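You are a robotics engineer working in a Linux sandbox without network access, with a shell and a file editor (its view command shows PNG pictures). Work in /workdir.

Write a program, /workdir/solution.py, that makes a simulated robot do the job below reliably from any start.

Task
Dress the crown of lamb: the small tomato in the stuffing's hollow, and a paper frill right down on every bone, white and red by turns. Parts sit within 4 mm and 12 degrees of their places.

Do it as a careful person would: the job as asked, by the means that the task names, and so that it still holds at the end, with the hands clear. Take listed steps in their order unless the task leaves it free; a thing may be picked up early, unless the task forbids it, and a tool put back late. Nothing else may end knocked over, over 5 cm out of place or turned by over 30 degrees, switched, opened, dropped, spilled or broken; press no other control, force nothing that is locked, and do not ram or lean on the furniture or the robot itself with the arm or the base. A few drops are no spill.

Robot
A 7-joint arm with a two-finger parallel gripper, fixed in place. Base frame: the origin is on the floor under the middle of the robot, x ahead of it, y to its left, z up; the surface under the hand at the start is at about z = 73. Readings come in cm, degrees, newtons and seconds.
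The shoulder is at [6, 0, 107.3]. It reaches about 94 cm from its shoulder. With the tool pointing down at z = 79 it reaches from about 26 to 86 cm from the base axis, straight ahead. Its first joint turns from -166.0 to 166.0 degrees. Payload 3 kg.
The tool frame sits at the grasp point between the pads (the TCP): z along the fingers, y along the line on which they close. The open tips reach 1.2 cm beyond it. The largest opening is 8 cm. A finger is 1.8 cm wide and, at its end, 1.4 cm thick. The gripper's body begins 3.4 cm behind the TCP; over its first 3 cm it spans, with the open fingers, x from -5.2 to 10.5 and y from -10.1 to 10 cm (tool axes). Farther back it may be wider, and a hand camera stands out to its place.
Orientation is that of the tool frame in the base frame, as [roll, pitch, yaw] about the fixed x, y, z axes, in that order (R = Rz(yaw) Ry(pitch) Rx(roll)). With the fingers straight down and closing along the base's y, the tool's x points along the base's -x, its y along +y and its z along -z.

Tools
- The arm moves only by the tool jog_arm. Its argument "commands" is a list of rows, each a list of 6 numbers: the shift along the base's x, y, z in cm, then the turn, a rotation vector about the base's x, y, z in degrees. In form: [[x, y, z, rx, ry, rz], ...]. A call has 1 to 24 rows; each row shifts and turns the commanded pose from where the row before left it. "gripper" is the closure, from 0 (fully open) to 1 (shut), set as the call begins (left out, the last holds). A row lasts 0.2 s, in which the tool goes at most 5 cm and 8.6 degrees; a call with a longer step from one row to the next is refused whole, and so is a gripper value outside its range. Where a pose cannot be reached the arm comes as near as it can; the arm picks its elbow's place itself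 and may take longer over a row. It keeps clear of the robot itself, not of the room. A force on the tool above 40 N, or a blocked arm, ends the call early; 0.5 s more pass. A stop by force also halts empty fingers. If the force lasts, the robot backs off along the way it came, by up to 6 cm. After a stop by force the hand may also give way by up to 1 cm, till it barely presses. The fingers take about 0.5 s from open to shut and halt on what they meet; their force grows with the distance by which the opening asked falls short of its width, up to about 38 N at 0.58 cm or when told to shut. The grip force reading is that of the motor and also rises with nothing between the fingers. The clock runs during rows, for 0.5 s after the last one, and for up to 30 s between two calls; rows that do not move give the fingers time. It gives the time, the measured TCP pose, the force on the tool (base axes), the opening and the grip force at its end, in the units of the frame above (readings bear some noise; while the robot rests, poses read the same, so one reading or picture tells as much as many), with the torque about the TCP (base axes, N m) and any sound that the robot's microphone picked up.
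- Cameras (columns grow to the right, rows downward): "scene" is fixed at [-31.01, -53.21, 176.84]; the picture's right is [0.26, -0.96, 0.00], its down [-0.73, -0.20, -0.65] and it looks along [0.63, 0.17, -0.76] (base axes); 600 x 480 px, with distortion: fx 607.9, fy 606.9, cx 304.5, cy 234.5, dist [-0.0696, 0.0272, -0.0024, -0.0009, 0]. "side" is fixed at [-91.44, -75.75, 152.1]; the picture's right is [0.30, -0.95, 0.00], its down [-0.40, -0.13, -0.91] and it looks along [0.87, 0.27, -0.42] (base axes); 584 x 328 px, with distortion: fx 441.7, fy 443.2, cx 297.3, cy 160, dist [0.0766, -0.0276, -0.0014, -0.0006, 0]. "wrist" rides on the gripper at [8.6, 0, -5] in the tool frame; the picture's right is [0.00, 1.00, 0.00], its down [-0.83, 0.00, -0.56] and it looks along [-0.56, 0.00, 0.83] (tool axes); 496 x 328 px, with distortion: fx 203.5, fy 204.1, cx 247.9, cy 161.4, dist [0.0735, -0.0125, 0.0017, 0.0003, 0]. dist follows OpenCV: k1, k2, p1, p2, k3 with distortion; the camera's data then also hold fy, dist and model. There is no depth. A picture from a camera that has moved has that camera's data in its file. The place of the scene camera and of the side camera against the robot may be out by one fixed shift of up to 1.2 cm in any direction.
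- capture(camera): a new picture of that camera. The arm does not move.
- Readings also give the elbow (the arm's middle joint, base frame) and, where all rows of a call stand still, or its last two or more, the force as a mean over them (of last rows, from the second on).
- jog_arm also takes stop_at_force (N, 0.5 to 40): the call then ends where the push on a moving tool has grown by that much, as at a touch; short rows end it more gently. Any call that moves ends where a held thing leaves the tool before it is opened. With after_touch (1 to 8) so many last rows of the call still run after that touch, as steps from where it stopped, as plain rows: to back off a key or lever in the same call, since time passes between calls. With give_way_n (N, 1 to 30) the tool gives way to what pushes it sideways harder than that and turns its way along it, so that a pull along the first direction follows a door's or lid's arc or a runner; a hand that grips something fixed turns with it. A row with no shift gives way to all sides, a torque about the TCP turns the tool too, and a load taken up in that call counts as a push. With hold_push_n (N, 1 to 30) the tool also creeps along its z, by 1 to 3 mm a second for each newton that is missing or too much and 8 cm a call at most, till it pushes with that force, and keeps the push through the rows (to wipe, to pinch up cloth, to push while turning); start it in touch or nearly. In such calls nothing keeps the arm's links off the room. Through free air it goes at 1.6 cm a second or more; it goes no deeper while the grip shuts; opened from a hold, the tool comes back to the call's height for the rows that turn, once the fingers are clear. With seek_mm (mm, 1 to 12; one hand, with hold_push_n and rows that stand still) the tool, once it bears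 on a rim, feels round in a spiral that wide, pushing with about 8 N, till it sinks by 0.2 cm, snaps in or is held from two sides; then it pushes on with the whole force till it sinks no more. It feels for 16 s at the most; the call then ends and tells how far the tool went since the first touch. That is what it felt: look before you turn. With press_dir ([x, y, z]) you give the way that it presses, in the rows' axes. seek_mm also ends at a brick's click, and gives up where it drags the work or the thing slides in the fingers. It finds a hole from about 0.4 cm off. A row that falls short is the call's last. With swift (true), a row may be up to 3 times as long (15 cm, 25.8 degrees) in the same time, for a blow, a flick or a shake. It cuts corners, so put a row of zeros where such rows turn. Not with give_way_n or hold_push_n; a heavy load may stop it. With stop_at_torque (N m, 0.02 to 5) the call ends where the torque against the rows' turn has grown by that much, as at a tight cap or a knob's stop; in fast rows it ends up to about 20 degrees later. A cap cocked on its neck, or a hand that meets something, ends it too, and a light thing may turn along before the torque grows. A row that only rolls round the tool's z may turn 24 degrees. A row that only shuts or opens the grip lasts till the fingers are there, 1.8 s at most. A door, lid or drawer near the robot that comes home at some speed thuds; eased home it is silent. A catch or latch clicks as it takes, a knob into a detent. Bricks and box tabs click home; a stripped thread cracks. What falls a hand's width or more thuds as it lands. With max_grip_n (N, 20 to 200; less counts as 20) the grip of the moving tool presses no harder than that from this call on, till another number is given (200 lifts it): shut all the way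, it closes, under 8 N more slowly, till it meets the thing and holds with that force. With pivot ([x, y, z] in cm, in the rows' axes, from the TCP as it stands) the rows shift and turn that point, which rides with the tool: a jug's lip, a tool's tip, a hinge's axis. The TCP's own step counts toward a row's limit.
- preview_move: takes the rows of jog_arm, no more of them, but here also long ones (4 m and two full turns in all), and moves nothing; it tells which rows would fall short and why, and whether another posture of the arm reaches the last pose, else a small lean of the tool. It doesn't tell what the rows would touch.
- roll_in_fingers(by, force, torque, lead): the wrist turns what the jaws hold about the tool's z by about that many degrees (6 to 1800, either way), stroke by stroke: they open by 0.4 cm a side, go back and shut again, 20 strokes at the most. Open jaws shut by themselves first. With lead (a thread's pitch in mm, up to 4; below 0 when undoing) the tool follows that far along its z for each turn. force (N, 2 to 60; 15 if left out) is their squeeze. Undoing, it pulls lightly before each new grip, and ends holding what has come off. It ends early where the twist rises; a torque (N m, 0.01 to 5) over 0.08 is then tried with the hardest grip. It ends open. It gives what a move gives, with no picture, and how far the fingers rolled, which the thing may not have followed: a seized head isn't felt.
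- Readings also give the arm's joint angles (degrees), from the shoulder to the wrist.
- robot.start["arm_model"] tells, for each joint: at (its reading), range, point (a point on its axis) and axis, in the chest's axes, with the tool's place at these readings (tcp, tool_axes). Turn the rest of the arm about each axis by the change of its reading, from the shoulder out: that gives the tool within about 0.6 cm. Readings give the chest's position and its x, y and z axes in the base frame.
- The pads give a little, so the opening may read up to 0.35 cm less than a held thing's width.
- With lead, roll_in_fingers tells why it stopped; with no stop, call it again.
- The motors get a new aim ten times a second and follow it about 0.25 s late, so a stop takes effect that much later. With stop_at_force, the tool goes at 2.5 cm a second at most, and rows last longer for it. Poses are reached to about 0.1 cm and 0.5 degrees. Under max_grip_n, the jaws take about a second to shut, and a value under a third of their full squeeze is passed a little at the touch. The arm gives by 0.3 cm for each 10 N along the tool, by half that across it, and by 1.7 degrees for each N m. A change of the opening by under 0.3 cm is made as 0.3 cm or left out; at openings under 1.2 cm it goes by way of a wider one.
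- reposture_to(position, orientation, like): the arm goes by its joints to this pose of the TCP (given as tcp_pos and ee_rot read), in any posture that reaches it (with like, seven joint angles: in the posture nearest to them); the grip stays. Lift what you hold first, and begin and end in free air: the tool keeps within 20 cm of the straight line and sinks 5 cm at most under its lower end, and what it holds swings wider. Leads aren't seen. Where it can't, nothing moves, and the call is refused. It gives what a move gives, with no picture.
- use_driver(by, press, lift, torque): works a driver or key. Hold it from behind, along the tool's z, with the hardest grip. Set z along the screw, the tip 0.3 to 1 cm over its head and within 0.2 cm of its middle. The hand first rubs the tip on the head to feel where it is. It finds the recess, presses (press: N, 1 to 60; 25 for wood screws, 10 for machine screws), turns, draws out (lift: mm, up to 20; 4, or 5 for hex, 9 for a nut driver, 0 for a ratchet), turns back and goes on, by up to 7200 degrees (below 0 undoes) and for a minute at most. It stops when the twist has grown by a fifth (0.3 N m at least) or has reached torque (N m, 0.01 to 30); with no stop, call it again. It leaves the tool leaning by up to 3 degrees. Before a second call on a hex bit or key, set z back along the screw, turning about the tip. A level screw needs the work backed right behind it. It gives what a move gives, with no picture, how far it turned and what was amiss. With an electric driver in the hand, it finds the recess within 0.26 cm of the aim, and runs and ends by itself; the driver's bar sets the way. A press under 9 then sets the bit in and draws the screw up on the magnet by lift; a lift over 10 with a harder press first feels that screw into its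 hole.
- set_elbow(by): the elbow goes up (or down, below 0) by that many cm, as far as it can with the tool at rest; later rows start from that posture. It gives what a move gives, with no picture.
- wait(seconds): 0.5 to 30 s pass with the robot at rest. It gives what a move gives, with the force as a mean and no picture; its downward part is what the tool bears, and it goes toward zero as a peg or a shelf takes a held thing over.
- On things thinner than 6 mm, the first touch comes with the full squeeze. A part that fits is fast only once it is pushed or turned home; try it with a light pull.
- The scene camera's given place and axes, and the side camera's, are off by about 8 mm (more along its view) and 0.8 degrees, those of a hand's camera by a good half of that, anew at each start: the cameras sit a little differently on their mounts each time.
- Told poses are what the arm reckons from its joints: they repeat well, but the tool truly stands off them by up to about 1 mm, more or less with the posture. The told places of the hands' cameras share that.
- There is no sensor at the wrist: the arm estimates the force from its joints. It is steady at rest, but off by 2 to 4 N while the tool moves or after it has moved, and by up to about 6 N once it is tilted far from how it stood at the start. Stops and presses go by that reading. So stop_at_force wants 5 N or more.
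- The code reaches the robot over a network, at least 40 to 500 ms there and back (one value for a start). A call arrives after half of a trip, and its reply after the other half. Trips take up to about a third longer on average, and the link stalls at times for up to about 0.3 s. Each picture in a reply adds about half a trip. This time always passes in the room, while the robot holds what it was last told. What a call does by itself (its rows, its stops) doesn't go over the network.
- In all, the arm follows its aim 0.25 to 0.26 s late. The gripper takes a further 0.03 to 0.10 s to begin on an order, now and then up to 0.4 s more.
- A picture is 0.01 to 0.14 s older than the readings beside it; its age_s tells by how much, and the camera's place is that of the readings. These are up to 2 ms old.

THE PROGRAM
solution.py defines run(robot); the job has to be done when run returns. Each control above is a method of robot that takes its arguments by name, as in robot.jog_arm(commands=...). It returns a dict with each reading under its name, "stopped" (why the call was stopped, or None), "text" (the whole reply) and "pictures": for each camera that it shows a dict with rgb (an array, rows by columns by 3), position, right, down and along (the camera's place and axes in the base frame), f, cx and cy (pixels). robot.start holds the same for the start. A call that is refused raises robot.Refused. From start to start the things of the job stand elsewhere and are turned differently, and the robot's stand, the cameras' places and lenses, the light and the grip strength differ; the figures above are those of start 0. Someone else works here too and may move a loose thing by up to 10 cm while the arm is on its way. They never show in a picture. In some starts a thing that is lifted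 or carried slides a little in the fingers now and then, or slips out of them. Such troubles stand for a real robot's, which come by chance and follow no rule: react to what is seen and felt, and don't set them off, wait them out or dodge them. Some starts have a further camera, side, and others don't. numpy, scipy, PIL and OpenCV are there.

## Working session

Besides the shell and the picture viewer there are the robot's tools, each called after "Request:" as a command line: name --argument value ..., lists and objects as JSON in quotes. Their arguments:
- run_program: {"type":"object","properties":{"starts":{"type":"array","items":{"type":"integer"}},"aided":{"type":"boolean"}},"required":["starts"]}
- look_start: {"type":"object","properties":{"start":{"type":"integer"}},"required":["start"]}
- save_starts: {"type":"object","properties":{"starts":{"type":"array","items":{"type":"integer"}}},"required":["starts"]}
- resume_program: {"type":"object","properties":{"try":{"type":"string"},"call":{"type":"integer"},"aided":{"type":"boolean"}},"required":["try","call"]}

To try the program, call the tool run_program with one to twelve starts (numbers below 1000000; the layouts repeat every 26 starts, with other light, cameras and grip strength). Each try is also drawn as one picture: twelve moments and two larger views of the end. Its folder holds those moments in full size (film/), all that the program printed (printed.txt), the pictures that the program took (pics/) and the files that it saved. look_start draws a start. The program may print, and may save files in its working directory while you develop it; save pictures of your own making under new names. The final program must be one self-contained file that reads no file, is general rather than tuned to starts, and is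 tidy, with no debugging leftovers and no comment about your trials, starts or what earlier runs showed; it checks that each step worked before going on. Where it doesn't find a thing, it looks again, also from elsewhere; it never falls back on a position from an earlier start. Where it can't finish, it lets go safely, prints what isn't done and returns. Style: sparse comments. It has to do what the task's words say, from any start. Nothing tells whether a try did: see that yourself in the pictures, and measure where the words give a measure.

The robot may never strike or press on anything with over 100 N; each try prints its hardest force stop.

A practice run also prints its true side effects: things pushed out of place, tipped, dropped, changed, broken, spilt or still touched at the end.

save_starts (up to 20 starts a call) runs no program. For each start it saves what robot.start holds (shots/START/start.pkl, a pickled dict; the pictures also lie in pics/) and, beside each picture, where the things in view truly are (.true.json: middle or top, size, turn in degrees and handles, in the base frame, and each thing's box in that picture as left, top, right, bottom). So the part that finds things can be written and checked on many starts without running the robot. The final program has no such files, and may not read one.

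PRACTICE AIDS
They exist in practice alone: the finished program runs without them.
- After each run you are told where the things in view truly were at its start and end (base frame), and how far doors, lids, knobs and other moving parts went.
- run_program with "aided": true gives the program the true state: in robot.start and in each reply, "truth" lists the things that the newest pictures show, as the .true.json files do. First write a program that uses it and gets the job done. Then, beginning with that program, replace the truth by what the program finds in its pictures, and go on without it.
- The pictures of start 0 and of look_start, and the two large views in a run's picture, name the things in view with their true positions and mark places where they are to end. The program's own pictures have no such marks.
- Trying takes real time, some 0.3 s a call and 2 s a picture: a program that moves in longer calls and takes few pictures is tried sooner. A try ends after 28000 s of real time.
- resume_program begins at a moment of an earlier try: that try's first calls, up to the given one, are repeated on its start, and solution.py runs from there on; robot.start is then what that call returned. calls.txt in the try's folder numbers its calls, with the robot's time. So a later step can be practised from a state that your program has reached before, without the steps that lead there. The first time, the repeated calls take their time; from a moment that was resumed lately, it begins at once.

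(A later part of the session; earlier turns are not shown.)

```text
truly, at the end (base frame, cm): paper frill middle [27.4, 60.2, 76.4], turned 139.0 degrees; paper frill middle [35.1, 68.9, 76.4], turned 139.0 degrees; paper frill middle [31.6, 56.5, 76.4], turned 139.0 degrees; paper frill middle [39.3, 65.2, 76.4], turned 139.0 degrees; paper frill middle [28.9, 35.3, 75.4], turned 101.0 degrees; paper frill middle [43.5, 61.5, 76.4], turned 139.0 degrees; paper frill middle [31.2, 64.5, 76.4], turned 139.0 degrees; paper frill middle [40.0, 75.3, 76.4], turned 112.0 degrees; paper frill middle [35.5, 60.8, 76.4], turned 139.0 degrees; paper frill middle [43.1, 69.6, 76.4], turned 139.0 degrees; paper frill middle [39.7, 57.1, 76.4], turned 139.0 degrees; paper frill middle [46.5, 64.9, 76.4], turned -20.0 degrees; small tomato middle [50.3, 22.1, 74.8], turned 126.0 degrees; lamb crown roast middle [54.8, 43.5, 80.5], turned -45.0 degrees; serving platter middle [54.8, 43.5, 74.0], turned 135.0 degrees; drip cup middle [67.0, 16.0, 74.8], turned 135.0 degrees
go [ 0.01 -0.03  0.02] [-0.3  0.2 -0.1] [33.0, 22.1, 10.6, 92.0, -4.2, 66.0, 2.4] [42. 22. -0. 92.  0. 66.  0.] None
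go [-0.06  0.05 -0.03] [-0.4 -0.2  0.3] [40.1, 26.6, -0.7, 96.9, 14.3, 57.7, 79.9] [39. 27. -0. 97. 13. 58. 80.] None
go [0.01 0.01 0.  ] [ 0.3  0.4 -0.3] [33.6, 21.7, 9.1, 108.2, -5.9, 39.1, 3.6] [ 42.  21.   0. 108.   0.  39.   0.] None
go [ 0.02 -0.02  0.04] [ 0.3 -0.3  0.1] [28.2, 28.2, 19.3, 95.8, -23.4, 60.6, -74.3] [ 45.  27.   0.  97. -13.  58. -80.] None
go [ 0.    0.04 -0.05] [-0.1 -0.3 -0. ] [15.9, 38.5, 34.8, 82.9, -20.2, 77.0, -168.7] [  42.   33.   -0.   84.    0.   74. -180.] None
go [-0.09  0.    0.02] [-0.2  0.2  0.1] [38.6, 35.0, 22.9, 105.5, -59.9, 20.4, -117.3] [  60.   32.   -0.  108.  -35.   13. -133.] None
go [ 0.04 -0.01  0.  ] [-0.  -0.   0.2] [41.5, 16.9, 19.2, 130.7, -73.6, 12.8, -96.3] [  60.   16.    0.  132.  -66.    8. -101.] None
go [ 0.04 -0.03 -0.01] [-0.2 -0.1 -0.2] [35.1, -5.6, 25.0, 159.7, -23.7, 6.5, -141.6] [  58.   -5.    0.  159.  -34.    8. -134.] None
go [0.01 0.02 0.  ] [-0.  -0.6 -0.1] [43.6, 30.3, 21.4, 98.8, -18.1, 55.8, -62.0] [ 62.  28.   0. 100.  -6.  54. -69.] None
go [-0.01  0.02  0.02] [0.1 0.3 0. ] [57.0, 22.1, 8.2, 117.5, -5.2, 40.7, 23.5] [ 65.  22.   0. 118.   0.  40.  20.] None
go [ 0.03 -0.06 -0.04] [ 0.3 -0.3  0.3] [56.0, 38.4, 7.1, 93.4, -5.8, 48.9, 20.7] [62. 38.  0. 94.  0. 48. 17.] None
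go [-0.    0.01 -0.02] [-0.3 -0.  -0.3] [37.6, -4.8, 3.1, 130.7, 0.5, 53.9, -4.9] [ 41.  -5.  -0. 130.   0.  54.  -4.] None

start 4: the program ran to its end; ended at 38 s after 24 calls; force stops 0; side effects: none; picture: runs/010_start4/film.png
truly, at the start (base frame, cm): paper frill middle [15.7, 68.9, 76.4], turned 135.0 degrees; paper frill middle [23.9, 77.1, 76.4], turned 135.0 degrees; paper frill middle [19.7, 64.9, 76.4], turned 135.0 degrees; paper frill middle [27.9, 73.1, 76.4], turned 135.0 degrees; paper frill middle [19.1, 47.7, 75.4], turned -170.0 degrees; paper frill middle [31.8, 69.2, 76.4], turned 135.0 degrees; paper frill middle [19.8, 73.0, 76.4], turned 135.0 degrees; paper frill middle [17.3, 80.9, 75.4], turned -96.0 degrees; paper frill middle [23.8, 69.0, 76.4], turned 135.0 degrees; paper frill middle [32.0, 77.2, 76.4], turned 135.0 degrees; paper frill middle [28.0, 46.6, 75.4], turned 72.0 degrees; paper frill middle [35.9, 73.3, 76.4], turned 135.0 degrees; small tomato middle [43.2, 30.8, 74.8], turned -139.0 degrees; lamb crown roast middle [44.2, 54.1, 80.5], turned -45.0 degrees
truly, at the end (base frame, cm): paper frill middle [15.7, 68.9, 76.4], turned 135.0 degrees; paper frill middle [23.9, 77.1, 76.4], turned 135.0 degrees; paper frill middle [19.7, 64.9, 76.4], turned 135.0 degrees; paper frill middle [27.9, 73.1, 76.4], turned 135.0 degrees; paper frill middle [19.1, 47.7, 75.4], turned -170.0 degrees; paper frill middle [31.8, 69.2, 76.4], turned 135.0 degrees; paper frill middle [19.8, 73.0, 76.4], turned 135.0 degrees; paper frill middle [17.3, 80.9, 75.4], turned -96.0 degrees; paper frill middle [23.8, 69.0, 76.4], turned 135.0 degrees; paper frill middle [32.0, 77.2, 76.4], turned 135.0 degrees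; paper frill middle [28.0, 46.6, 75.4], turned 72.0 degrees; paper frill middle [35.9, 73.3, 76.4], turned 135.0 degrees; small tomato middle [43.2, 30.8, 74.8], turned -139.0 degrees; lamb crown roast middle [44.2, 54.1, 80.5], turned -45.0 degrees; serving platter middle [44.2, 54.1, 74.0], turned 135.0 degrees; drip cup middle [56.4, 26.6, 74.8], turned 135.0 degrees
go [ 0.04 -0.01 -0.07] [ 0.1  0.2 -0. ] [62.6, 22.8, -9.7, 90.9, 3.9, 66.7, -2.4] [54. 22.  0. 91. -0. 67.  0.] None
go [0.02 0.   0.09] [ 0.1  0.1 -0.2] [65.6, 28.1, -16.1, 95.4, 21.7, 60.0, 75.2] [52. 27. -0. 96. 13. 58. 80.] None
go [-0.04  0.02 -0.04] [-0.  -0.1  0.2] [60.7, 22.0, -6.7, 107.5, 3.9, 39.4, -2.3] [ 54.  22.  -0. 108.  -0.  39.   0.] None
go [0.05 0.01 0.05] [ 0.3 -0.1 -0. ] [54.7, 27.3, 2.7, 95.6, -14.8, 58.8, -79.5] [ 57.  27.   0.  96. -13.  58. -80.] None
go [-0.08  0.04 -0.04] [ 0.   0.1 -0. ] [39.6, 35.3, 19.5, 82.8, -11.1, 75.2, -173.7] [  54.   34.    0.   83.   -0.   75. -180.] None
go [ 0.   -0.03  0.06] [-0.3 -0.2 -0. ] [67.3, 40.7, 5.9, 91.9, -41.1, 25.3, -119.8] [  72.   41.   -0.   92.  -35.   24. -123.] None
go [-0.03  0.01 -0.05] [0.3 0.  0. ] [77.9, 23.8, -1.0, 118.5, -52.5, 19.2, -100.4] [ 77.  24.   0. 119. -54.  19. -99.] None
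go [ 0.05 -0.01 -0.02] [-0.3  0.  -0.2] [70.7, 4.2, 6.6, 144.7, -39.0, 17.4, -111.9] [  77.    4.    0.  145.  -38.   18. -113.] None
go [-0.03  0.03  0.  ] [ 0.1 -0.1  0.1] [72.7, 39.2, 1.5, 81.1, -5.9, 62.5, -58.2] [ 74.  39.   0.  82.  -5.  62. -59.] None
go [ 0.03 -0.03 -0.03] [-0.   0.3  0. ] [88.9, 32.2, -13.0, 101.6, 9.0, 47.1, 26.7] [ 77.  32.  -0. 102.  -0.  47.  32.] None
go [ 0.03 -0.07  0.01] [-0.1 -0.4 -0.1] [80.9, 49.5, -11.2, 74.2, 10.5, 57.4, 22.8] [73. 49. -0. 74. -0. 57. 28.] None
go [-0.03  0.04  0.02] [-0.   0.3 -0.1] [77.1, -3.1, -19.2, 128.5, -1.6, 54.3, 13.8] [ 58.  -3.   0. 128.  -0.  55.  13.] None

start 5: the program ran to its end; ended at 38 s after 24 calls; force stops 0; side effects: none; picture: runs/010_start5/film.png
truly, at the start (base frame, cm): paper frill middle [21.6, 59.2, 76.4], turned 137.0 degrees; paper frill middle [25.8, 67.3, 76.4], turned 144.0 degrees; paper frill middle [25.7, 55.3, 76.4], turned 137.0 degrees; paper frill middle [33.7, 63.8, 76.4], turned 137.0 degrees; paper frill middle [29.8, 51.5, 76.4], turned 137.0 degrees; paper frill middle [37.7, 60.0, 76.4], turned 137.0 degrees; paper frill middle [28.4, 78.3, 75.4], turned 68.0 degrees; paper frill middle [36.1, 82.4, 75.4], turned -96.0 degrees; paper frill middle [29.7, 59.6, 76.4], turned 137.0 degrees; paper frill middle [37.6, 68.0, 76.4], turned 137.0 degrees; paper frill middle [33.8, 55.7, 76.4], turned 137.0 degrees; paper frill middle [44.3, 65.1, 76.4], turned -28.0 degrees; small tomato middle [64.1, 31.6, 74.8], turned 111.0 degrees; lamb crown roast middle [51.3, 47.0, 80.5], turned -45.0 degrees
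truly, at the end (base frame, cm): paper frill middle [21.6, 59.2, 76.4], turned 137.0 degrees; paper frill middle [25.8, 67.3, 76.4], turned 144.0 degrees; paper frill middle [25.7, 55.3, 76.4], turned 137.0 degrees; paper frill middle [33.7, 63.8, 76.4], turned 137.0 degrees; paper frill middle [29.8, 51.5, 76.4], turned 137.0 degrees; paper frill middle [37.7, 60.0, 76.4], turned 137.0 degrees; paper frill middle [28.4, 78.3, 75.4], turned 68.0 degrees; paper frill middle [36.1, 82.4, 75.4], turned -96.0 degrees; paper frill middle [29.7, 59.6, 76.4], turned 137.0 degrees; paper frill middle [37.6, 68.0, 76.4], turned 137.0 degrees; paper frill middle [33.8, 55.7, 76.4], turned 137.0 degrees; paper frill middle [44.3, 65.1, 76.4], turned -28.0 degrees; small tomato middle [64.1, 31.6, 74.8], turned 111.0 degrees; lamb crown roast middle [51.3, 47.0, 80.5], turned -45.0 degrees; serving platter middle [51.3, 47.0, 74.0], turned 135.0 degrees; frill board middle [31.7, 61.7, 74.3], turned -43.0 degrees
go [ 0.    0.03 -0.07] [-0.1 -0.1 -0. ] [62.4, 24.7, -16.1, 88.8, 7.3, 67.6, -4.3] [49. 24. -0. 89.  0. 67. -0.] None
go [ 0.03 -0.02  0.03] [ 0.2 -0.3  0. ] [66.8, 30.8, -24.4, 92.9, 26.8, 62.4, 72.8] [47. 28. -0. 94. 13. 59. 80.] None
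go [-0.08  0.   -0.01] [ 0.1 -0.1 -0.3] [63.0, 23.6, -14.9, 105.7, 9.0, 40.5, -6.0] [ 49.  23.   0. 106.   0.  40.  -0.] None
go [ 0.05 -0.04  0.03] [-0.2 -0.1  0.1] [56.0, 28.3, -5.2, 94.3, -10.1, 58.3, -82.3] [ 52.  28.   0.  94. -13.  59. -80.] None
go [-0.04  0.01 -0.04] [ 0.1  0.1 -0.1] [40.2, 35.8, 12.0, 80.6, -7.1, 75.7, -176.1] [  49.   35.   -0.   81.   -0.   75. -180.] None
go [-0.04 -0.03  0.07] [0.  0.  0.3] [62.6, 34.2, 1.5, 104.0, -38.1, 16.6, -126.7] [  64.   34.    0.  104.  -36.   16. -128.] None
go [ 0.08 -0.01 -0.03] [-0.3  0.  -0.1] [78.7, 18.2, -12.9, 129.4, -55.7, 8.3, -104.0] [  66.   18.    0.  128.  -62.   12. -100.] None
go [-0.06  0.06  0.01] [ 0.3 -0.  -0. ] [70.8, -2.5, -5.7, 154.5, -37.5, 11.7, -124.2] [  65.   -2.    0.  155.  -37.   11. -124.] None
go [-0.03  0.03 -0.03] [0.1 0.  0.2] [72.8, 31.4, -7.6, 94.8, -1.0, 55.9, -68.0] [ 66.  31.   0.  95.  -6.  56. -66.] None
go [ 0.04 -0.09 -0.03] [-0.2  0.1 -0. ] [89.5, 26.0, -21.1, 113.5, 13.5, 42.6, 15.4] [ 69.  25.   0. 113.   0.  42.  24.] None
go [0.03 0.06 0.03] [ 0.2  0.1 -0.2] [80.9, 42.6, -18.4, 88.1, 15.5, 52.0, 12.2] [66. 41. -0. 89.  0. 50. 21.] None
go [-0.03 -0.03 -0.04] [ 0.2  0.1 -0.1] [75.7, -5.6, -28.8, 130.8, -3.6, 54.3, 4.0] [ 46.  -5.  -0. 131.   0.  54.   1.] None

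start 6: the program crashed; ended at 31 s after 19 calls; force stops 0; side effects: none; picture: runs/010_start6/film.png
truly, at the start (base frame, cm): paper frill middle [43.1, 18.8, 75.4], turned -123.0 degrees; paper frill middle [69.5, 26.8, 76.4], turned 35.0 degrees; paper frill middle [54.8, 22.0, 76.4], turned 90.0 degrees; paper frill middle [66.4, 22.0, 76.4], turned 90.0 degrees; paper frill middle [52.1, 15.0, 76.4], turned -148.0 degrees; paper frill middle [66.4, 16.4, 76.4], turned 90.0 degrees; paper frill middle [60.6, 27.6, 76.4], turned 90.0 degrees; paper frill middle [68.6, 34.4, 75.4], turned -44.0 degrees; paper frill middle [60.6, 22.0, 76.4], turned 90.0 degrees; paper frill middle [77.7, 19.1, 74.1], turned -69.0 degrees; paper frill middle [60.6, 16.4, 76.4], turned 90.0 degrees; paper frill middle [72.2, 16.4, 76.4], turned 90.0 degrees; small tomato middle [50.0, -21.2, 74.8], turned 14.0 degrees; drip cup middle [53.7, -31.1, 74.8], turned 90.0 degrees; drip cup middle [61.3, -31.1, 74.8], turned 90.0 degrees; drip cup middle [53.7, -38.2, 74.8], turned 90.0 degrees
truly, at the end (base frame, cm): paper frill middle [43.1, 18.8, 75.4], turned -123.0 degrees; paper frill middle [69.5, 26.8, 76.4], turned 35.0 degrees; paper frill middle [54.8, 22.0, 76.4], turned 90.0 degrees; paper frill middle [66.4, 22.0, 76.4], turned 90.0 degrees; paper frill middle [52.1, 15.0, 76.4], turned -148.0 degrees; paper frill middle [66.4, 16.4, 76.4], turned 90.0 degrees; paper frill middle [60.6, 27.6, 76.4], turned 90.0 degrees; paper frill middle [68.6, 34.4, 75.4], turned -44.0 degrees; paper frill middle [60.6, 22.0, 76.4], turned 90.0 degrees; paper frill middle [77.7, 19.1, 74.1], turned -69.0 degrees; paper frill middle [60.6, 16.4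, 76.4], turned 90.0 degrees; paper frill middle [72.2, 16.4, 76.4], turned 90.0 degrees; small tomato middle [50.0, -21.2, 74.8], turned 14.0 degrees; frill board middle [63.5, 22.0, 74.3], turned -90.0 degrees; lamb crown roast middle [64.5, -3.0, 80.5], turned -90.0 degrees; serving platter middle [64.5, -3.0, 74.0], turned 90.0 degrees
go [-0.02  0.   -0.03] [ 0.1 -0.1  0.1] [33.3, 9.2, -37.7, 112.3, 6.3, 60.6, -4.3] [ -3.   7.  -0. 112.  -0.  60.   0.] None
go [ 0.   -0.02  0.02] [ 0.1 -0.1 -0. ] [36.2, 18.2, -44.2, 116.0, 29.3, 55.3, 68.3] [ -5.  13.   0. 117.  15.  51.  78.] None
go [-0.02  0.08  0.02] [-0.3  0.  -0.4] [33.3, 11.0, -36.3, 126.6, 12.1, 33.7, -8.8] [ -3.   9.  -0. 127.  -0.  33.   0.] None
go [ 0.   -0.12 -0.02] [-0.1  0.1  0.1] [27.5, 14.9, -29.0, 117.4, -5.3, 50.0, -84.4] [ -0.  13.  -0. 117. -15.  51. -78.] None
go [-0.    0.1   0.02] [ 0.   0.  -0.1] [9.2, 18.9, -13.1, 107.0, 4.4, 65.9, -183.1] [  -3.   18.    0.  107.   -0.   66. -180.] None
go [-0.03 -0.06  0.02] [-0.2  0.3  0.1] [37.4, 25.2, -20.6, 123.7, -22.5, 4.3, -137.1] [  15.   24.    0.  120.  -50.   10. -117.] None
go [ 0.06 -0.03  0.01] [-0.2 -0.1  0.1] [80.6, 15.5, -60.6, 146.4, -41.8, -2.7, -113.4] [ 18.   8.   0. 141. -77.   9. -87.] None
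go [-0.05  0.02 -0.01] [0.1 0.1 0. ] [76.9, -29.1, -65.3, 163.5, -77.7, 30.3, -100.2] [  16.  -15.    0.  169.  -39.    9. -126.] None
go [ 0.03  0.02 -0.01] [ 0.1  0.  -0. ] [149.0, -31.2, -124.4, 112.7, -36.9, 56.6, -46.2] [ 20.  19.  -0. 115.  -6.  48. -66.] None
Traceback (most recent call last):
  File "solution.py", line 265, in run
    look(-2,14,26,90,5,'side'); look(-18,24,21,0,0,'low'); look(-8,24,19,0,0,'low')
                                ~~~~^^^^^^^^^^^^^^^^^^^^^
  File "solution.py", line 263, in look
    if a.go(C+x*X+y*Y+h*UP-R@[8.6,0,-5],R): a.snap(name)
       ~~~~^^^^^^^^^^^^^^^^^^^^^^^^^^^^^^^
  File "solution.py", line 247, in go
    for i in range(0,len(rows),24): s.last=s.r.jog_arm(commands=rows[i:i+24],**kw)
                                           ~~~~~~~~~~~^^^^^^^^^^^^^^^^^^^^^^^^^^^^
Refused: row 1 steps farther than a row can; nothing moved

start 8: the program ran to its end; ended at 36 s after 24 calls; force stops 0; side effects: none; picture: runs/010_start8/film.png
truly, at the start (base frame, cm): paper frill middle [57.0, 51.9, 76.4], turned 84.0 degrees; paper frill middle [68.5, 50.6, 76.4], turned 84.0 degrees; paper frill middle [56.4, 46.3, 76.4], turned 84.0 degrees; paper frill middle [67.9, 45.1, 76.4], turned 84.0 degrees; paper frill middle [43.4, 31.1, 75.4], turned -49.0 degrees; paper frill middle [67.3, 39.5, 76.4], turned 84.0 degrees; paper frill middle [62.8, 51.2, 76.4], turned 84.0 degrees; paper frill middle [74.3, 50.0, 76.4], turned 84.0 degrees; paper frill middle [62.2, 45.7, 76.4], turned 84.0 degrees; paper frill middle [73.7, 44.4, 76.4], turned 84.0 degrees; paper frill middle [57.9, 35.1, 74.1], turned 18.0 degrees; paper frill middle [73.1, 38.9, 76.4], turned 84.0 degrees; small tomato middle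 [46.9, 10.2, 74.8], turned 103.0 degrees; lamb crown roast middle [64.5, 17.0, 80.5], turned -90.0 degrees; serving platter middle [64.5, 17.0, 74.0], turned 90.0 degrees; frill board middle [65.0, 45.4, 74.3], turned -96.0 degrees
truly, at the end (base frame, cm): paper frill middle [57.0, 51.9, 76.4], turned 84.0 degrees; paper frill middle [68.5, 50.6, 76.4], turned 84.0 degrees; paper frill middle [56.4, 46.3, 76.4], turned 84.0 degrees; paper frill middle [67.9, 45.1, 76.4], turned 84.0 degrees; paper frill middle [43.4, 31.1, 75.4], turned -49.0 degrees; paper frill middle [67.3, 39.5, 76.4], turned 84.0 degrees; paper frill middle [62.8, 51.2, 76.4], turned 84.0 degrees; paper frill middle [74.3, 50.0, 76.4], turned 84.0 degrees; paper frill middle [62.2, 45.7, 76.4], turned 84.0 degrees; paper frill middle [73.7, 44.4, 76.4], turned 84.0 degrees; paper frill middle [57.9, 35.1, 74.1], turned 18.0 degrees; paper frill middle [73.1, 38.9, 76.4], turned 84.0 degrees; small tomato middle [46.9, 10.2, 74.8], turned 103.0 degrees; lamb crown roast middle [64.5, 17.0, 80.5], turned -90.0 degrees; serving platter middle [64.5, 17.0, 74.0], turned 90.0 degrees; drip cup middle [53.7, -11.1, 74.8], turned 90.0 degrees
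go [-0.03  0.   -0.01] [-0.2  0.   0.2] [25.6, 11.6, -11.4, 107.0, 2.8, 61.6, -1.7] [ 15.  11.   0. 107.   0.  62.   0.] None
go [-0.04  0.02  0.01] [-0.3 -0.2 -0.3] [27.8, 17.8, -16.6, 111.1, 20.5, 54.4, 74.2] [ 12.  17.  -0. 112.  14.  53.  79.] None
go [0.07 0.   0.03] [ 0.   0.3 -0. ] [25.5, 12.7, -10.6, 121.7, 3.9, 34.3, -2.7] [ 15.  12.   0. 122.   0.  35.   0.] None
go [ 0.   -0.05  0.03] [-0.1 -0.   0. ] [19.2, 17.0, -1.8, 111.6, -13.4, 52.8, -79.2] [ 18.  17.   0. 112. -14.  53. -79.] None
go [ 0.04  0.05 -0.1 ] [-0.1  0.2 -0.1] [5.7, 22.9, 10.5, 101.1, -4.2, 67.6, -177.2] [  15.   23.    0.  101.    0.   68. -180.] None
go [-0.07 -0.01  0.  ] [-0.2  0.   0.2] [36.5, 36.2, -2.7, 98.8, -38.3, 24.4, -112.7] [  34.   36.   -0.   98.  -41.   25. -112.] None
go [ 0.05 -0.06  0.03] [-0.  -0.1  0.1] [47.5, 21.4, -6.9, 121.5, -51.2, 21.9, -92.7] [ 41.  21.   0. 121. -55.  23. -90.] None
go [ 0.   -0.01  0.02] [-0.1  0.2 -0.2] [44.6, 2.1, -1.0, 146.1, -40.0, 21.5, -100.3] [  44.    2.    0.  146.  -40.   22. -100.] None
go [-0.05  0.04  0.05] [-0.1 -0.4 -0.2] [41.0, 34.2, -6.6, 89.7, -0.1, 59.4, -54.7] [ 36.  34.   0.  90.  -5.  59. -52.] None
go [ 0.07  0.03 -0.01] [0.4 0.1 0.3] [58.0, 30.2, -19.6, 106.3, 13.0, 46.0, 32.0] [ 40.  28.   0. 107.   0.  45.  40.] None
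go [-0.03 -0.04 -0.01] [-0.2 -0.1  0.1] [49.3, 45.0, -18.7, 84.1, 16.6, 53.6, 25.8] [35. 43.  0. 84.  0. 52. 35.] None
go [ 0.02 -0.02  0.02] [-0.   0.1 -0.4] [48.2, -12.2, -26.2, 137.4, -6.7, 53.7, 26.0] [ 21. -11.   0. 137.   0.  54.  21.] None

start 9: the program ran to its end; ended at 41 s after 24 calls; force stops 0; side effects: none; picture: runs/010_start9/film.png
truly, at the start (base frame, cm): paper frill middle [56.3, 26.0, 76.4], turned 90.0 degrees; paper frill middle [66.6, 26.9, 76.4], turned 24.0 degrees; paper frill middle [56.4, 20.4, 76.4], turned 90.0 degrees; paper frill middle [68.0, 20.5, 76.4], turned 90.0 degrees; paper frill middle [45.5, 5.5, 75.4], turned 60.0 degrees; paper frill middle [68.0, 14.9, 76.4], turned 90.0 degrees; paper frill middle [46.0, 24.2, 75.4], turned 97.0 degrees; paper frill middle [68.4, 34.1, 75.4], turned -76.0 degrees; paper frill middle [62.2, 20.5, 76.4], turned 90.0 degrees; paper frill middle [73.8, 20.6, 76.4], turned 90.0 degrees; paper frill middle [62.2, 14.9, 76.4], turned 90.0 degrees; paper frill middle [73.8, 15.0, 76.4], turned 90.0 degrees; small tomato middle [45.6, -13.6, 74.8], turned 80.0 degrees; lamb crown roast middle [64.5, -3.0, 80.5], turned -90.0 degrees
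truly, at the end (base frame, cm): paper frill middle [56.3, 26.0, 76.4], turned 90.0 degrees; paper frill middle [66.6, 26.9, 76.4], turned 24.0 degrees; paper frill middle [56.4, 20.4, 76.4], turned 90.0 degrees; paper frill middle [68.0, 20.5, 76.4], turned 90.0 degrees; paper frill middle [45.5, 5.5, 75.4], turned 60.0 degrees; paper frill middle [68.0, 14.9, 76.4], turned 90.0 degrees; paper frill middle [46.0, 24.2, 75.4], turned 97.0 degrees; paper frill middle [68.4, 34.1, 75.4], turned -76.0 degrees; paper frill middle [62.2, 20.5, 76.4], turned 90.0 degrees; paper frill middle [73.8, 20.6, 76.4], turned 90.0 degrees; paper frill middle [62.2, 14.9, 76.4], turned 90.0 degrees; paper frill middle [73.8, 15.0, 76.4], turned 90.0 degrees; small tomato middle [45.6, -13.6, 74.8], turned 80.0 degrees; lamb crown roast middle [64.5, -3.0, 80.5], turned -90.0 degrees; serving platter middle [64.5, -3.0, 74.0], turned 90.0 degrees; drip cup middle [53.7, -31.1, 74.8], turned 90.0 degrees
go [ 0.07 -0.08 -0.01] [ 0.1 -0.2 -0.1] [8.7, 8.6, -10.6, 110.9, 1.7, 60.9, -1.4] [ -1.   8.  -0. 111.  -0.  61.   0.] None
go [-0.02  0.09  0.02] [ 0.2 -0.   0.1] [10.9, 14.6, -15.5, 115.6, 19.0, 52.4, 75.5] [ -4.  14.   0. 116.  14.  52.  78.] None
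go [-0.08  0.01  0.01] [-0.1  0.1 -0.2] [6.9, 9.7, -8.3, 125.8, 2.6, 33.3, -2.0] [ -1.  10.  -0. 126.  -0.  33.   0.] None
go [0.01 0.01 0.08] [-0.   0.1  0. ] [2.4, 14.0, -1.2, 115.8, -14.2, 51.5, -78.4] [  1.  14.  -0. 116. -14.  52. -78.] None
go [ 0.02 -0.06 -0.02] [-0.2  0.2  0.3] [-9.3, 19.5, 8.6, 105.9, -2.8, 65.9, -177.9] [  -1.   19.   -0.  106.   -0.   66. -180.] None
go [-0.04  0.08 -0.02] [ 0.3 -0.1  0. ] [17.5, 24.1, -1.9, 120.5, -48.3, 9.8, -118.1] [  15.   24.    0.  120.  -50.   10. -117.] None
go [ 0.05 -0.06  0.01] [ 0.3 -0.1 -0.1] [29.6, 8.6, -11.7, 141.0, -75.1, 7.8, -88.6] [ 18.   8.   0. 141. -78.   9. -87.] None
go [-0.05  0.05 -0.08] [-0.3 -0.  -0.1] [31.7, -14.5, -17.8, 167.2, -51.8, 11.2, -116.7] [  16.  -15.    0.  169.  -39.    9. -126.] None
go [-0.01 -0.04  0.05] [ 0.1  0.  -0.1] [33.9, 19.2, -14.9, 114.8, 0.0, 48.3, -70.3] [ 20.  19.  -0. 115.  -6.  48. -66.] None
go [0.03 0.03 0.02] [-0.   0.2 -0. ] [48.3, 15.1, -24.7, 130.4, 10.4, 36.1, 15.8] [ 23.  14.  -0. 131.  -0.  36.  23.] None
go [0.02 0.   0.  ] [ 0.2 -0.2  0.3] [41.6, 31.1, -23.3, 109.4, 17.3, 43.2, 8.7] [ 20.  29.  -0. 110.  -0.  41.  20.] None
go [ 0.02 -0.04  0.04] [-0.2 -0.1  0.1] [32.5, -20.0, -35.5, 142.4, -13.8, 54.9, 6.9] [ -4. -16.  -0. 143.   0.  53.  -4.] None

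start 10: the program ran to its end; ended at 43 s after 24 calls; force stops 0; side effects: none; picture: runs/010_start10/film.png
truly, at the start (base frame, cm): paper frill middle [14.9, 39.9, 75.4], turned 32.0 degrees; paper frill middle [22.6, 75.1, 76.4], turned 136.0 degrees; paper frill middle [18.5, 62.9, 76.4], turned 136.0 degrees; paper frill middle [26.6, 71.2, 76.4], turned 136.0 degrees; paper frill middle [26.0, 44.1, 75.4], turned 32.0 degrees; paper frill middle [30.6, 67.3, 76.4], turned 136.0 degrees; paper frill middle [16.8, 69.4, 76.4], turned 172.0 degrees; paper frill middle [28.5, 80.8, 76.4], turned 25.0 degrees; paper frill middle [22.5, 67.0, 76.4], turned 136.0 degrees; paper frill middle [30.6, 75.3, 76.4], turned 136.0 degrees; paper frill middle [36.2, 62.9, 75.4], turned 45.0 degrees; paper frill middle [36.9, 71.9, 76.4], turned -127.0 degrees; small tomato middle [43.6, 27.7, 74.8], turned 155.0 degrees
truly, at the end (base frame, cm): paper frill middle [14.9, 39.9, 75.4], turned 32.0 degrees; paper frill middle [22.6, 75.1, 76.4], turned 136.0 degrees; paper frill middle [18.5, 62.9, 76.4], turned 136.0 degrees; paper frill middle [26.6, 71.2, 76.4], turned 136.0 degrees; paper frill middle [26.0, 44.1, 75.4], turned 32.0 degrees; paper frill middle [30.6, 67.3, 76.4], turned 136.0 degrees; paper frill middle [16.8, 69.4, 76.4], turned 172.0 degrees; paper frill middle [28.5, 80.8, 76.4], turned 25.0 degrees; paper frill middle [22.5, 67.0, 76.4], turned 136.0 degrees; paper frill middle [30.6, 75.3, 76.4], turned 136.0 degrees; paper frill middle [36.2, 62.9, 75.4], turned 45.0 degrees; paper frill middle [36.9, 71.9, 76.4], turned -127.0 degrees; small tomato middle [43.6, 27.7, 74.8], turned 155.0 degrees; lamb crown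 roast middle [47.7, 50.6, 80.5], turned -45.0 degrees; serving platter middle [47.7, 50.6, 74.0], turned 135.0 degrees; drip cup middle [60.0, 23.0, 74.8], turned 135.0 degrees
go [ 0.06 -0.01  0.03] [ 0.1  0.1 -0. ] [43.5, 24.4, 7.6, 88.1, -3.5, 67.7, 2.0] [50. 24.  0. 88. -0. 68.  0.] None
go [-0.05 -0.09 -0.07] [ 0.2  0.1 -0. ] [48.2, 28.7, -1.2, 93.7, 13.6, 59.0, 80.2] [47. 29. -0. 94. 13. 59. 81.] None
go [-0.02  0.01 -0.05] [ 0.  -0.3 -0.3] [41.0, 23.7, 9.6, 105.1, -5.4, 40.5, 3.1] [ 50.  23.  -0. 105.  -0.  40.   0.] None
go [ 0.02 -0.03  0.06] [-0.   0.3 -0.1] [37.6, 29.8, 17.7, 93.1, -23.3, 60.9, -74.8] [ 52.  29.   0.  94. -13.  59. -81.] None
go [ 0.05  0.02 -0.02] [0.1 0.1 0.2] [24.5, 41.1, 35.2, 78.9, -21.8, 78.7, -168.1] [  50.   36.    0.   80.   -0.   76. -180.] None
go [-0.09 -0.03  0.03] [0.4 0.2 0. ] [50.3, 39.6, 21.4, 96.3, -56.5, 27.8, -114.4] [  68.   37.    0.   99.  -36.   20. -125.] None
go [ 0.    0.06 -0.05] [-0.3 -0.  -0.2] [53.6, 22.1, 19.0, 122.5, -68.0, 20.4, -93.7] [ 72.  21.   0. 124. -58.  15. -99.] None
go [ 0.1  -0.02  0.03] [ 0.  -0.1  0.2] [43.2, 0.7, 28.2, 149.9, -38.3, 14.5, -117.6] [  72.    1.    0.  150.  -38.   14. -118.] None
go [-0.06 -0.04 -0.01] [ 0.1 -0.2 -0.2] [53.5, 36.6, 20.8, 88.4, -19.0, 60.7, -54.6] [ 70.  35.   0.  89.  -5.  59. -62.] None
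go [0.02 0.05 0.  ] [-0.1  0.3  0.1] [66.5, 28.0, 7.6, 107.9, -5.4, 44.2, 32.1] [ 73.  28.  -0. 108.  -0.  44.  28.] None
go [-0.   -0.04 -0.03] [ 0.2 -0.2 -0. ] [64.6, 44.8, 6.6, 82.1, -5.6, 53.8, 27.7] [70. 44.  0. 82. -0. 53. 25.] None
go [-0.    0.03 -0.01] [ 0.1 -0.1 -0. ] [47.5, -4.1, 4.6, 129.8, 0.5, 54.6, 6.8] [ 52.  -4.  -0. 130.  -0.  54.   7.] None

start 11: the program ran to its end; ended at 35 s after 24 calls; force stops 0; side effects: none; picture: runs/010_start11/film.png
truly, at the start (base frame, cm): paper frill middle [54.9, 26.4, 76.4], turned 90.0 degrees; paper frill middle [66.5, 26.4, 76.4], turned 90.0 degrees; paper frill middle [54.9, 20.8, 76.4], turned 90.0 degrees; paper frill middle [66.5, 20.8, 76.4], turned 90.0 degrees; paper frill middle [41.5, 4.5, 75.4], turned 84.0 degrees; paper frill middle [66.5, 15.2, 76.4], turned 90.0 degrees; paper frill middle [60.7, 26.4, 76.4], turned 90.0 degrees; paper frill middle [59.6, 35.0, 75.4], turned -46.0 degrees; paper frill middle [60.7, 20.8, 76.4], turned 90.0 degrees; paper frill middle [72.3, 20.9, 76.4], turned 90.0 degrees; paper frill middle [60.7, 15.2, 76.4], turned 90.0 degrees; paper frill middle [72.3, 15.3, 76.4], turned 90.0 degrees; small tomato middle [47.1, -19.0, 74.8], turned 0.0 degrees
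truly, at the end (base frame, cm): paper frill middle [54.9, 26.4, 76.4], turned 90.0 degrees; paper frill middle [66.5, 26.4, 76.4], turned 90.0 degrees; paper frill middle [54.9, 20.8, 76.4], turned 90.0 degrees; paper frill middle [66.5, 20.8, 76.4], turned 90.0 degrees; paper frill middle [41.5, 4.5, 75.4], turned 84.0 degrees; paper frill middle [66.5, 15.2, 76.4], turned 90.0 degrees; paper frill middle [60.7, 26.4, 76.4], turned 90.0 degrees; paper frill middle [59.6, 35.0, 75.4], turned -46.0 degrees; paper frill middle [60.7, 20.8, 76.4], turned 90.0 degrees; paper frill middle [72.3, 20.9, 76.4], turned 90.0 degrees; paper frill middle [60.7, 15.2, 76.4], turned 90.0 degrees; paper frill middle [72.3, 15.3, 76.4], turned 90.0 degrees; small tomato middle [47.1, -19.0, 74.8], turned 0.0 degrees; lamb crown roast middle [64.5, -3.0, 80.5], turned -90.0 degrees; serving platter middle [64.5, -3.0, 74.0], turned 90.0 degrees; drip cup middle [53.7, -31.1, 74.8], turned 90.0 degrees
go [-0.02 -0.08 -0.05] [-0.2  0.1  0.1] [-12.4, 10.7, 12.0, 108.2, -2.3, 61.2, 1.6] [ -1.  11.  -0. 108.  -0.  61.   0.] None
go [0.06 0.02 0.05] [ 0.  -0.2  0. ] [-7.6, 16.3, 4.2, 112.6, 12.7, 52.5, 79.6] [ -4.  16.  -0. 113.  14.  52.  79.] None
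go [0.05 0.03 0.01] [-0.1 -0.1 -0.2] [-15.2, 12.1, 14.3, 122.6, -4.9, 34.6, 3.2] [ -1.  12.  -0. 123.  -0.  34.   0.] None
go [-0.06 -0.07  0.03] [-0.1  0.2  0. ] [-18.1, 17.0, 20.8, 112.7, -21.5, 53.7, -73.8] [  2.  16.   0. 113. -14.  52. -79.] None
go [-0.03  0.   -0.1 ] [0.1 0.  0. ] [-32.8, 26.0, 36.2, 102.2, -15.6, 68.8, -169.6] [  -1.   22.   -0.  102.   -0.   67. -180.] None
go [-0.04  0.04 -0.02] [ 0.2  0.2 -0.2] [-5.6, 26.4, 22.2, 118.0, -66.6, 17.1, -106.9] [  15.   24.    0.  120.  -50.   10. -117.] None
go [-0.   -0.01  0.06] [-0.1 -0.2  0.4] [-2.1, 9.1, 20.4, 140.5, -79.6, 12.0, -86.0] [ 18.   9.   0. 141. -78.   9. -87.] None
go [ 0.02 -0.03 -0.03] [-0.2  0.3 -0.3] [8.4, -15.1, 9.7, 169.7, -30.8, 6.7, -131.9] [  16.  -15.    0.  169.  -39.    9. -126.] None
go [-0.01 -0.    0.06] [-0.3 -0.2  0.1] [7.0, 19.1, 13.3, 114.6, -11.5, 49.1, -62.5] [ 20.  19.  -0. 115.  -6.  48. -66.] None
go [ 0.02 -0.05 -0.02] [-0.   0.1 -0.3] [18.4, 13.7, 4.6, 130.7, -1.9, 35.6, 24.1] [ 23.  14.  -0. 131.  -0.  36.  23.] None
go [ 0.05  0.04 -0.02] [-0.  -0.1  0.2] [16.5, 28.8, 3.2, 109.8, -2.4, 41.6, 21.3] [ 20.  29.  -0. 110.  -0.  41.  20.] None
go [-0.07 -0.02  0.05] [ 0.  -0.   0.2] [1.7, -16.5, -5.5, 142.9, -2.0, 53.5, -2.2] [ -4. -16.  -0. 143.  -0.  53.  -4.] None

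start 13: the program ran to its end; ended at 43 s after 24 calls; force stops 0; side effects: none; picture: runs/010_start13/film.png
truly, at the start (base frame, cm): paper frill middle [53.1, 37.5, 76.4], turned 34.0 degrees; paper frill middle [66.4, 37.6, 76.4], turned 90.0 degrees; paper frill middle [54.8, 32.0, 76.4], turned 90.0 degrees; paper frill middle [66.4, 32.0, 76.4], turned 90.0 degrees; paper frill middle [42.1, 23.0, 75.4], turned -62.0 degrees; paper frill middle [66.4, 26.4, 76.4], turned 90.0 degrees; paper frill middle [60.6, 37.6, 76.4], turned 90.0 degrees; paper frill middle [77.2, 41.7, 75.4], turned 159.0 degrees; paper frill middle [60.6, 32.0, 76.4], turned 90.0 degrees; paper frill middle [72.2, 32.0, 76.4], turned 90.0 degrees; paper frill middle [61.1, 24.0, 76.4], turned 54.0 degrees; paper frill middle [72.2, 26.4, 76.4], turned 90.0 degrees; small tomato middle [46.4, -5.9, 74.8], turned 119.0 degrees
truly, at the end (base frame, cm): paper frill middle [53.1, 37.5, 76.4], turned 34.0 degrees; paper frill middle [66.4, 37.6, 76.4], turned 90.0 degrees; paper frill middle [54.8, 32.0, 76.4], turned 90.0 degrees; paper frill middle [66.4, 32.0, 76.4], turned 90.0 degrees; paper frill middle [42.1, 23.0, 75.4], turned -62.0 degrees; paper frill middle [66.4, 26.4, 76.4], turned 90.0 degrees; paper frill middle [60.6, 37.6, 76.4], turned 90.0 degrees; paper frill middle [77.2, 41.7, 75.4], turned 159.0 degrees; paper frill middle [60.6, 32.0, 76.4], turned 90.0 degrees; paper frill middle [72.2, 32.0, 76.4], turned 90.0 degrees; paper frill middle [61.1, 24.0, 76.4], turned 54.0 degrees; paper frill middle [72.2, 26.4, 76.4], turned 90.0 degrees; small tomato middle [46.4, -5.9, 74.8], turned 119.0 degrees; lamb crown roast middle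 [64.5, 7.0, 80.5], turned -90.0 degrees; serving platter middle [64.5, 7.0, 74.0], turned 90.0 degrees; drip cup middle [53.7, -21.1, 74.8], turned 90.0 degrees
go [ 0.02 -0.05 -0.04] [ 0.2 -0.2  0. ] [29.1, 9.5, -23.6, 110.5, 4.2, 61.0, -2.8] [  7.   9.   0. 111.  -0.  61.   0.] None
go [-0.09 -0.    0.03] [0.1 0.1 0.2] [33.6, 16.6, -31.3, 115.0, 24.7, 53.8, 71.8] [  4.  14.   0. 115.  14.  52.  78.] None
go [0.05 0.1  0.06] [-0.   0.1 -0.2] [28.7, 10.8, -22.1, 125.0, 7.0, 33.7, -4.9] [  7.  10.   0. 125.   0.  34.  -0.] None
go [-0.   -0.01 -0.06] [-0.1  0.1 -0. ] [24.5, 14.9, -16.0, 115.6, -9.2, 50.8, -81.8] [  9.  14.  -0. 115. -14.  52. -78.] None
go [ 0.07 -0.05  0.07] [-0.   0.  -0.3] [10.2, 19.9, -4.0, 105.0, 1.4, 66.5, -181.2] [   7.   20.    0.  105.    0.   66. -180.] None
go [-0.07  0.03 -0.1 ] [ 0.2 -0.   0.3] [39.1, 29.6, -14.0, 112.9, -32.2, 13.7, -121.5] [  25.   29.    0.  111.  -46.   17. -113.] None
go [-0.03  0.02  0.03] [-0.4  0.   0.1] [61.0, 15.5, -30.7, 134.9, -52.7, 9.7, -96.2] [ 31.  14.   0. 133. -66.  16. -88.] None
go [ 0.   -0.04  0.02] [-0.   0.4 -0.2] [58.7, -7.7, -28.3, 157.6, -51.4, 17.5, -102.3] [  32.   -7.    0.  159.  -43.   15. -108.] None
go [ 0.02  0.05 -0.1 ] [-0.2 -0.3 -0.3] [53.0, 28.0, -27.6, 104.4, 10.6, 53.5, -68.9] [ 28.  25.   0. 105.  -6.  53. -58.] None
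go [ 0.   -0.05  0.08] [0.2 0.2 0.1] [72.5, 26.2, -41.2, 119.8, 25.0, 42.6, 15.6] [ 32.  20.   0. 121.   0.  39.  32.] None
go [ 0.    0.02 -0.08] [ 0.1 -0.1  0.1] [59.5, 41.7, -36.8, 98.3, 30.9, 50.7, 9.5] [ 28.  35.   0. 100.   0.  46.  28.] None
go [ 0.05 -0.05  0.08] [0.1 0.1 0.1] [60.6, -23.9, -49.5, 141.2, -21.7, 56.8, 26.0] [  9. -15.  -0. 142.  -0.  53.   9.] None
```

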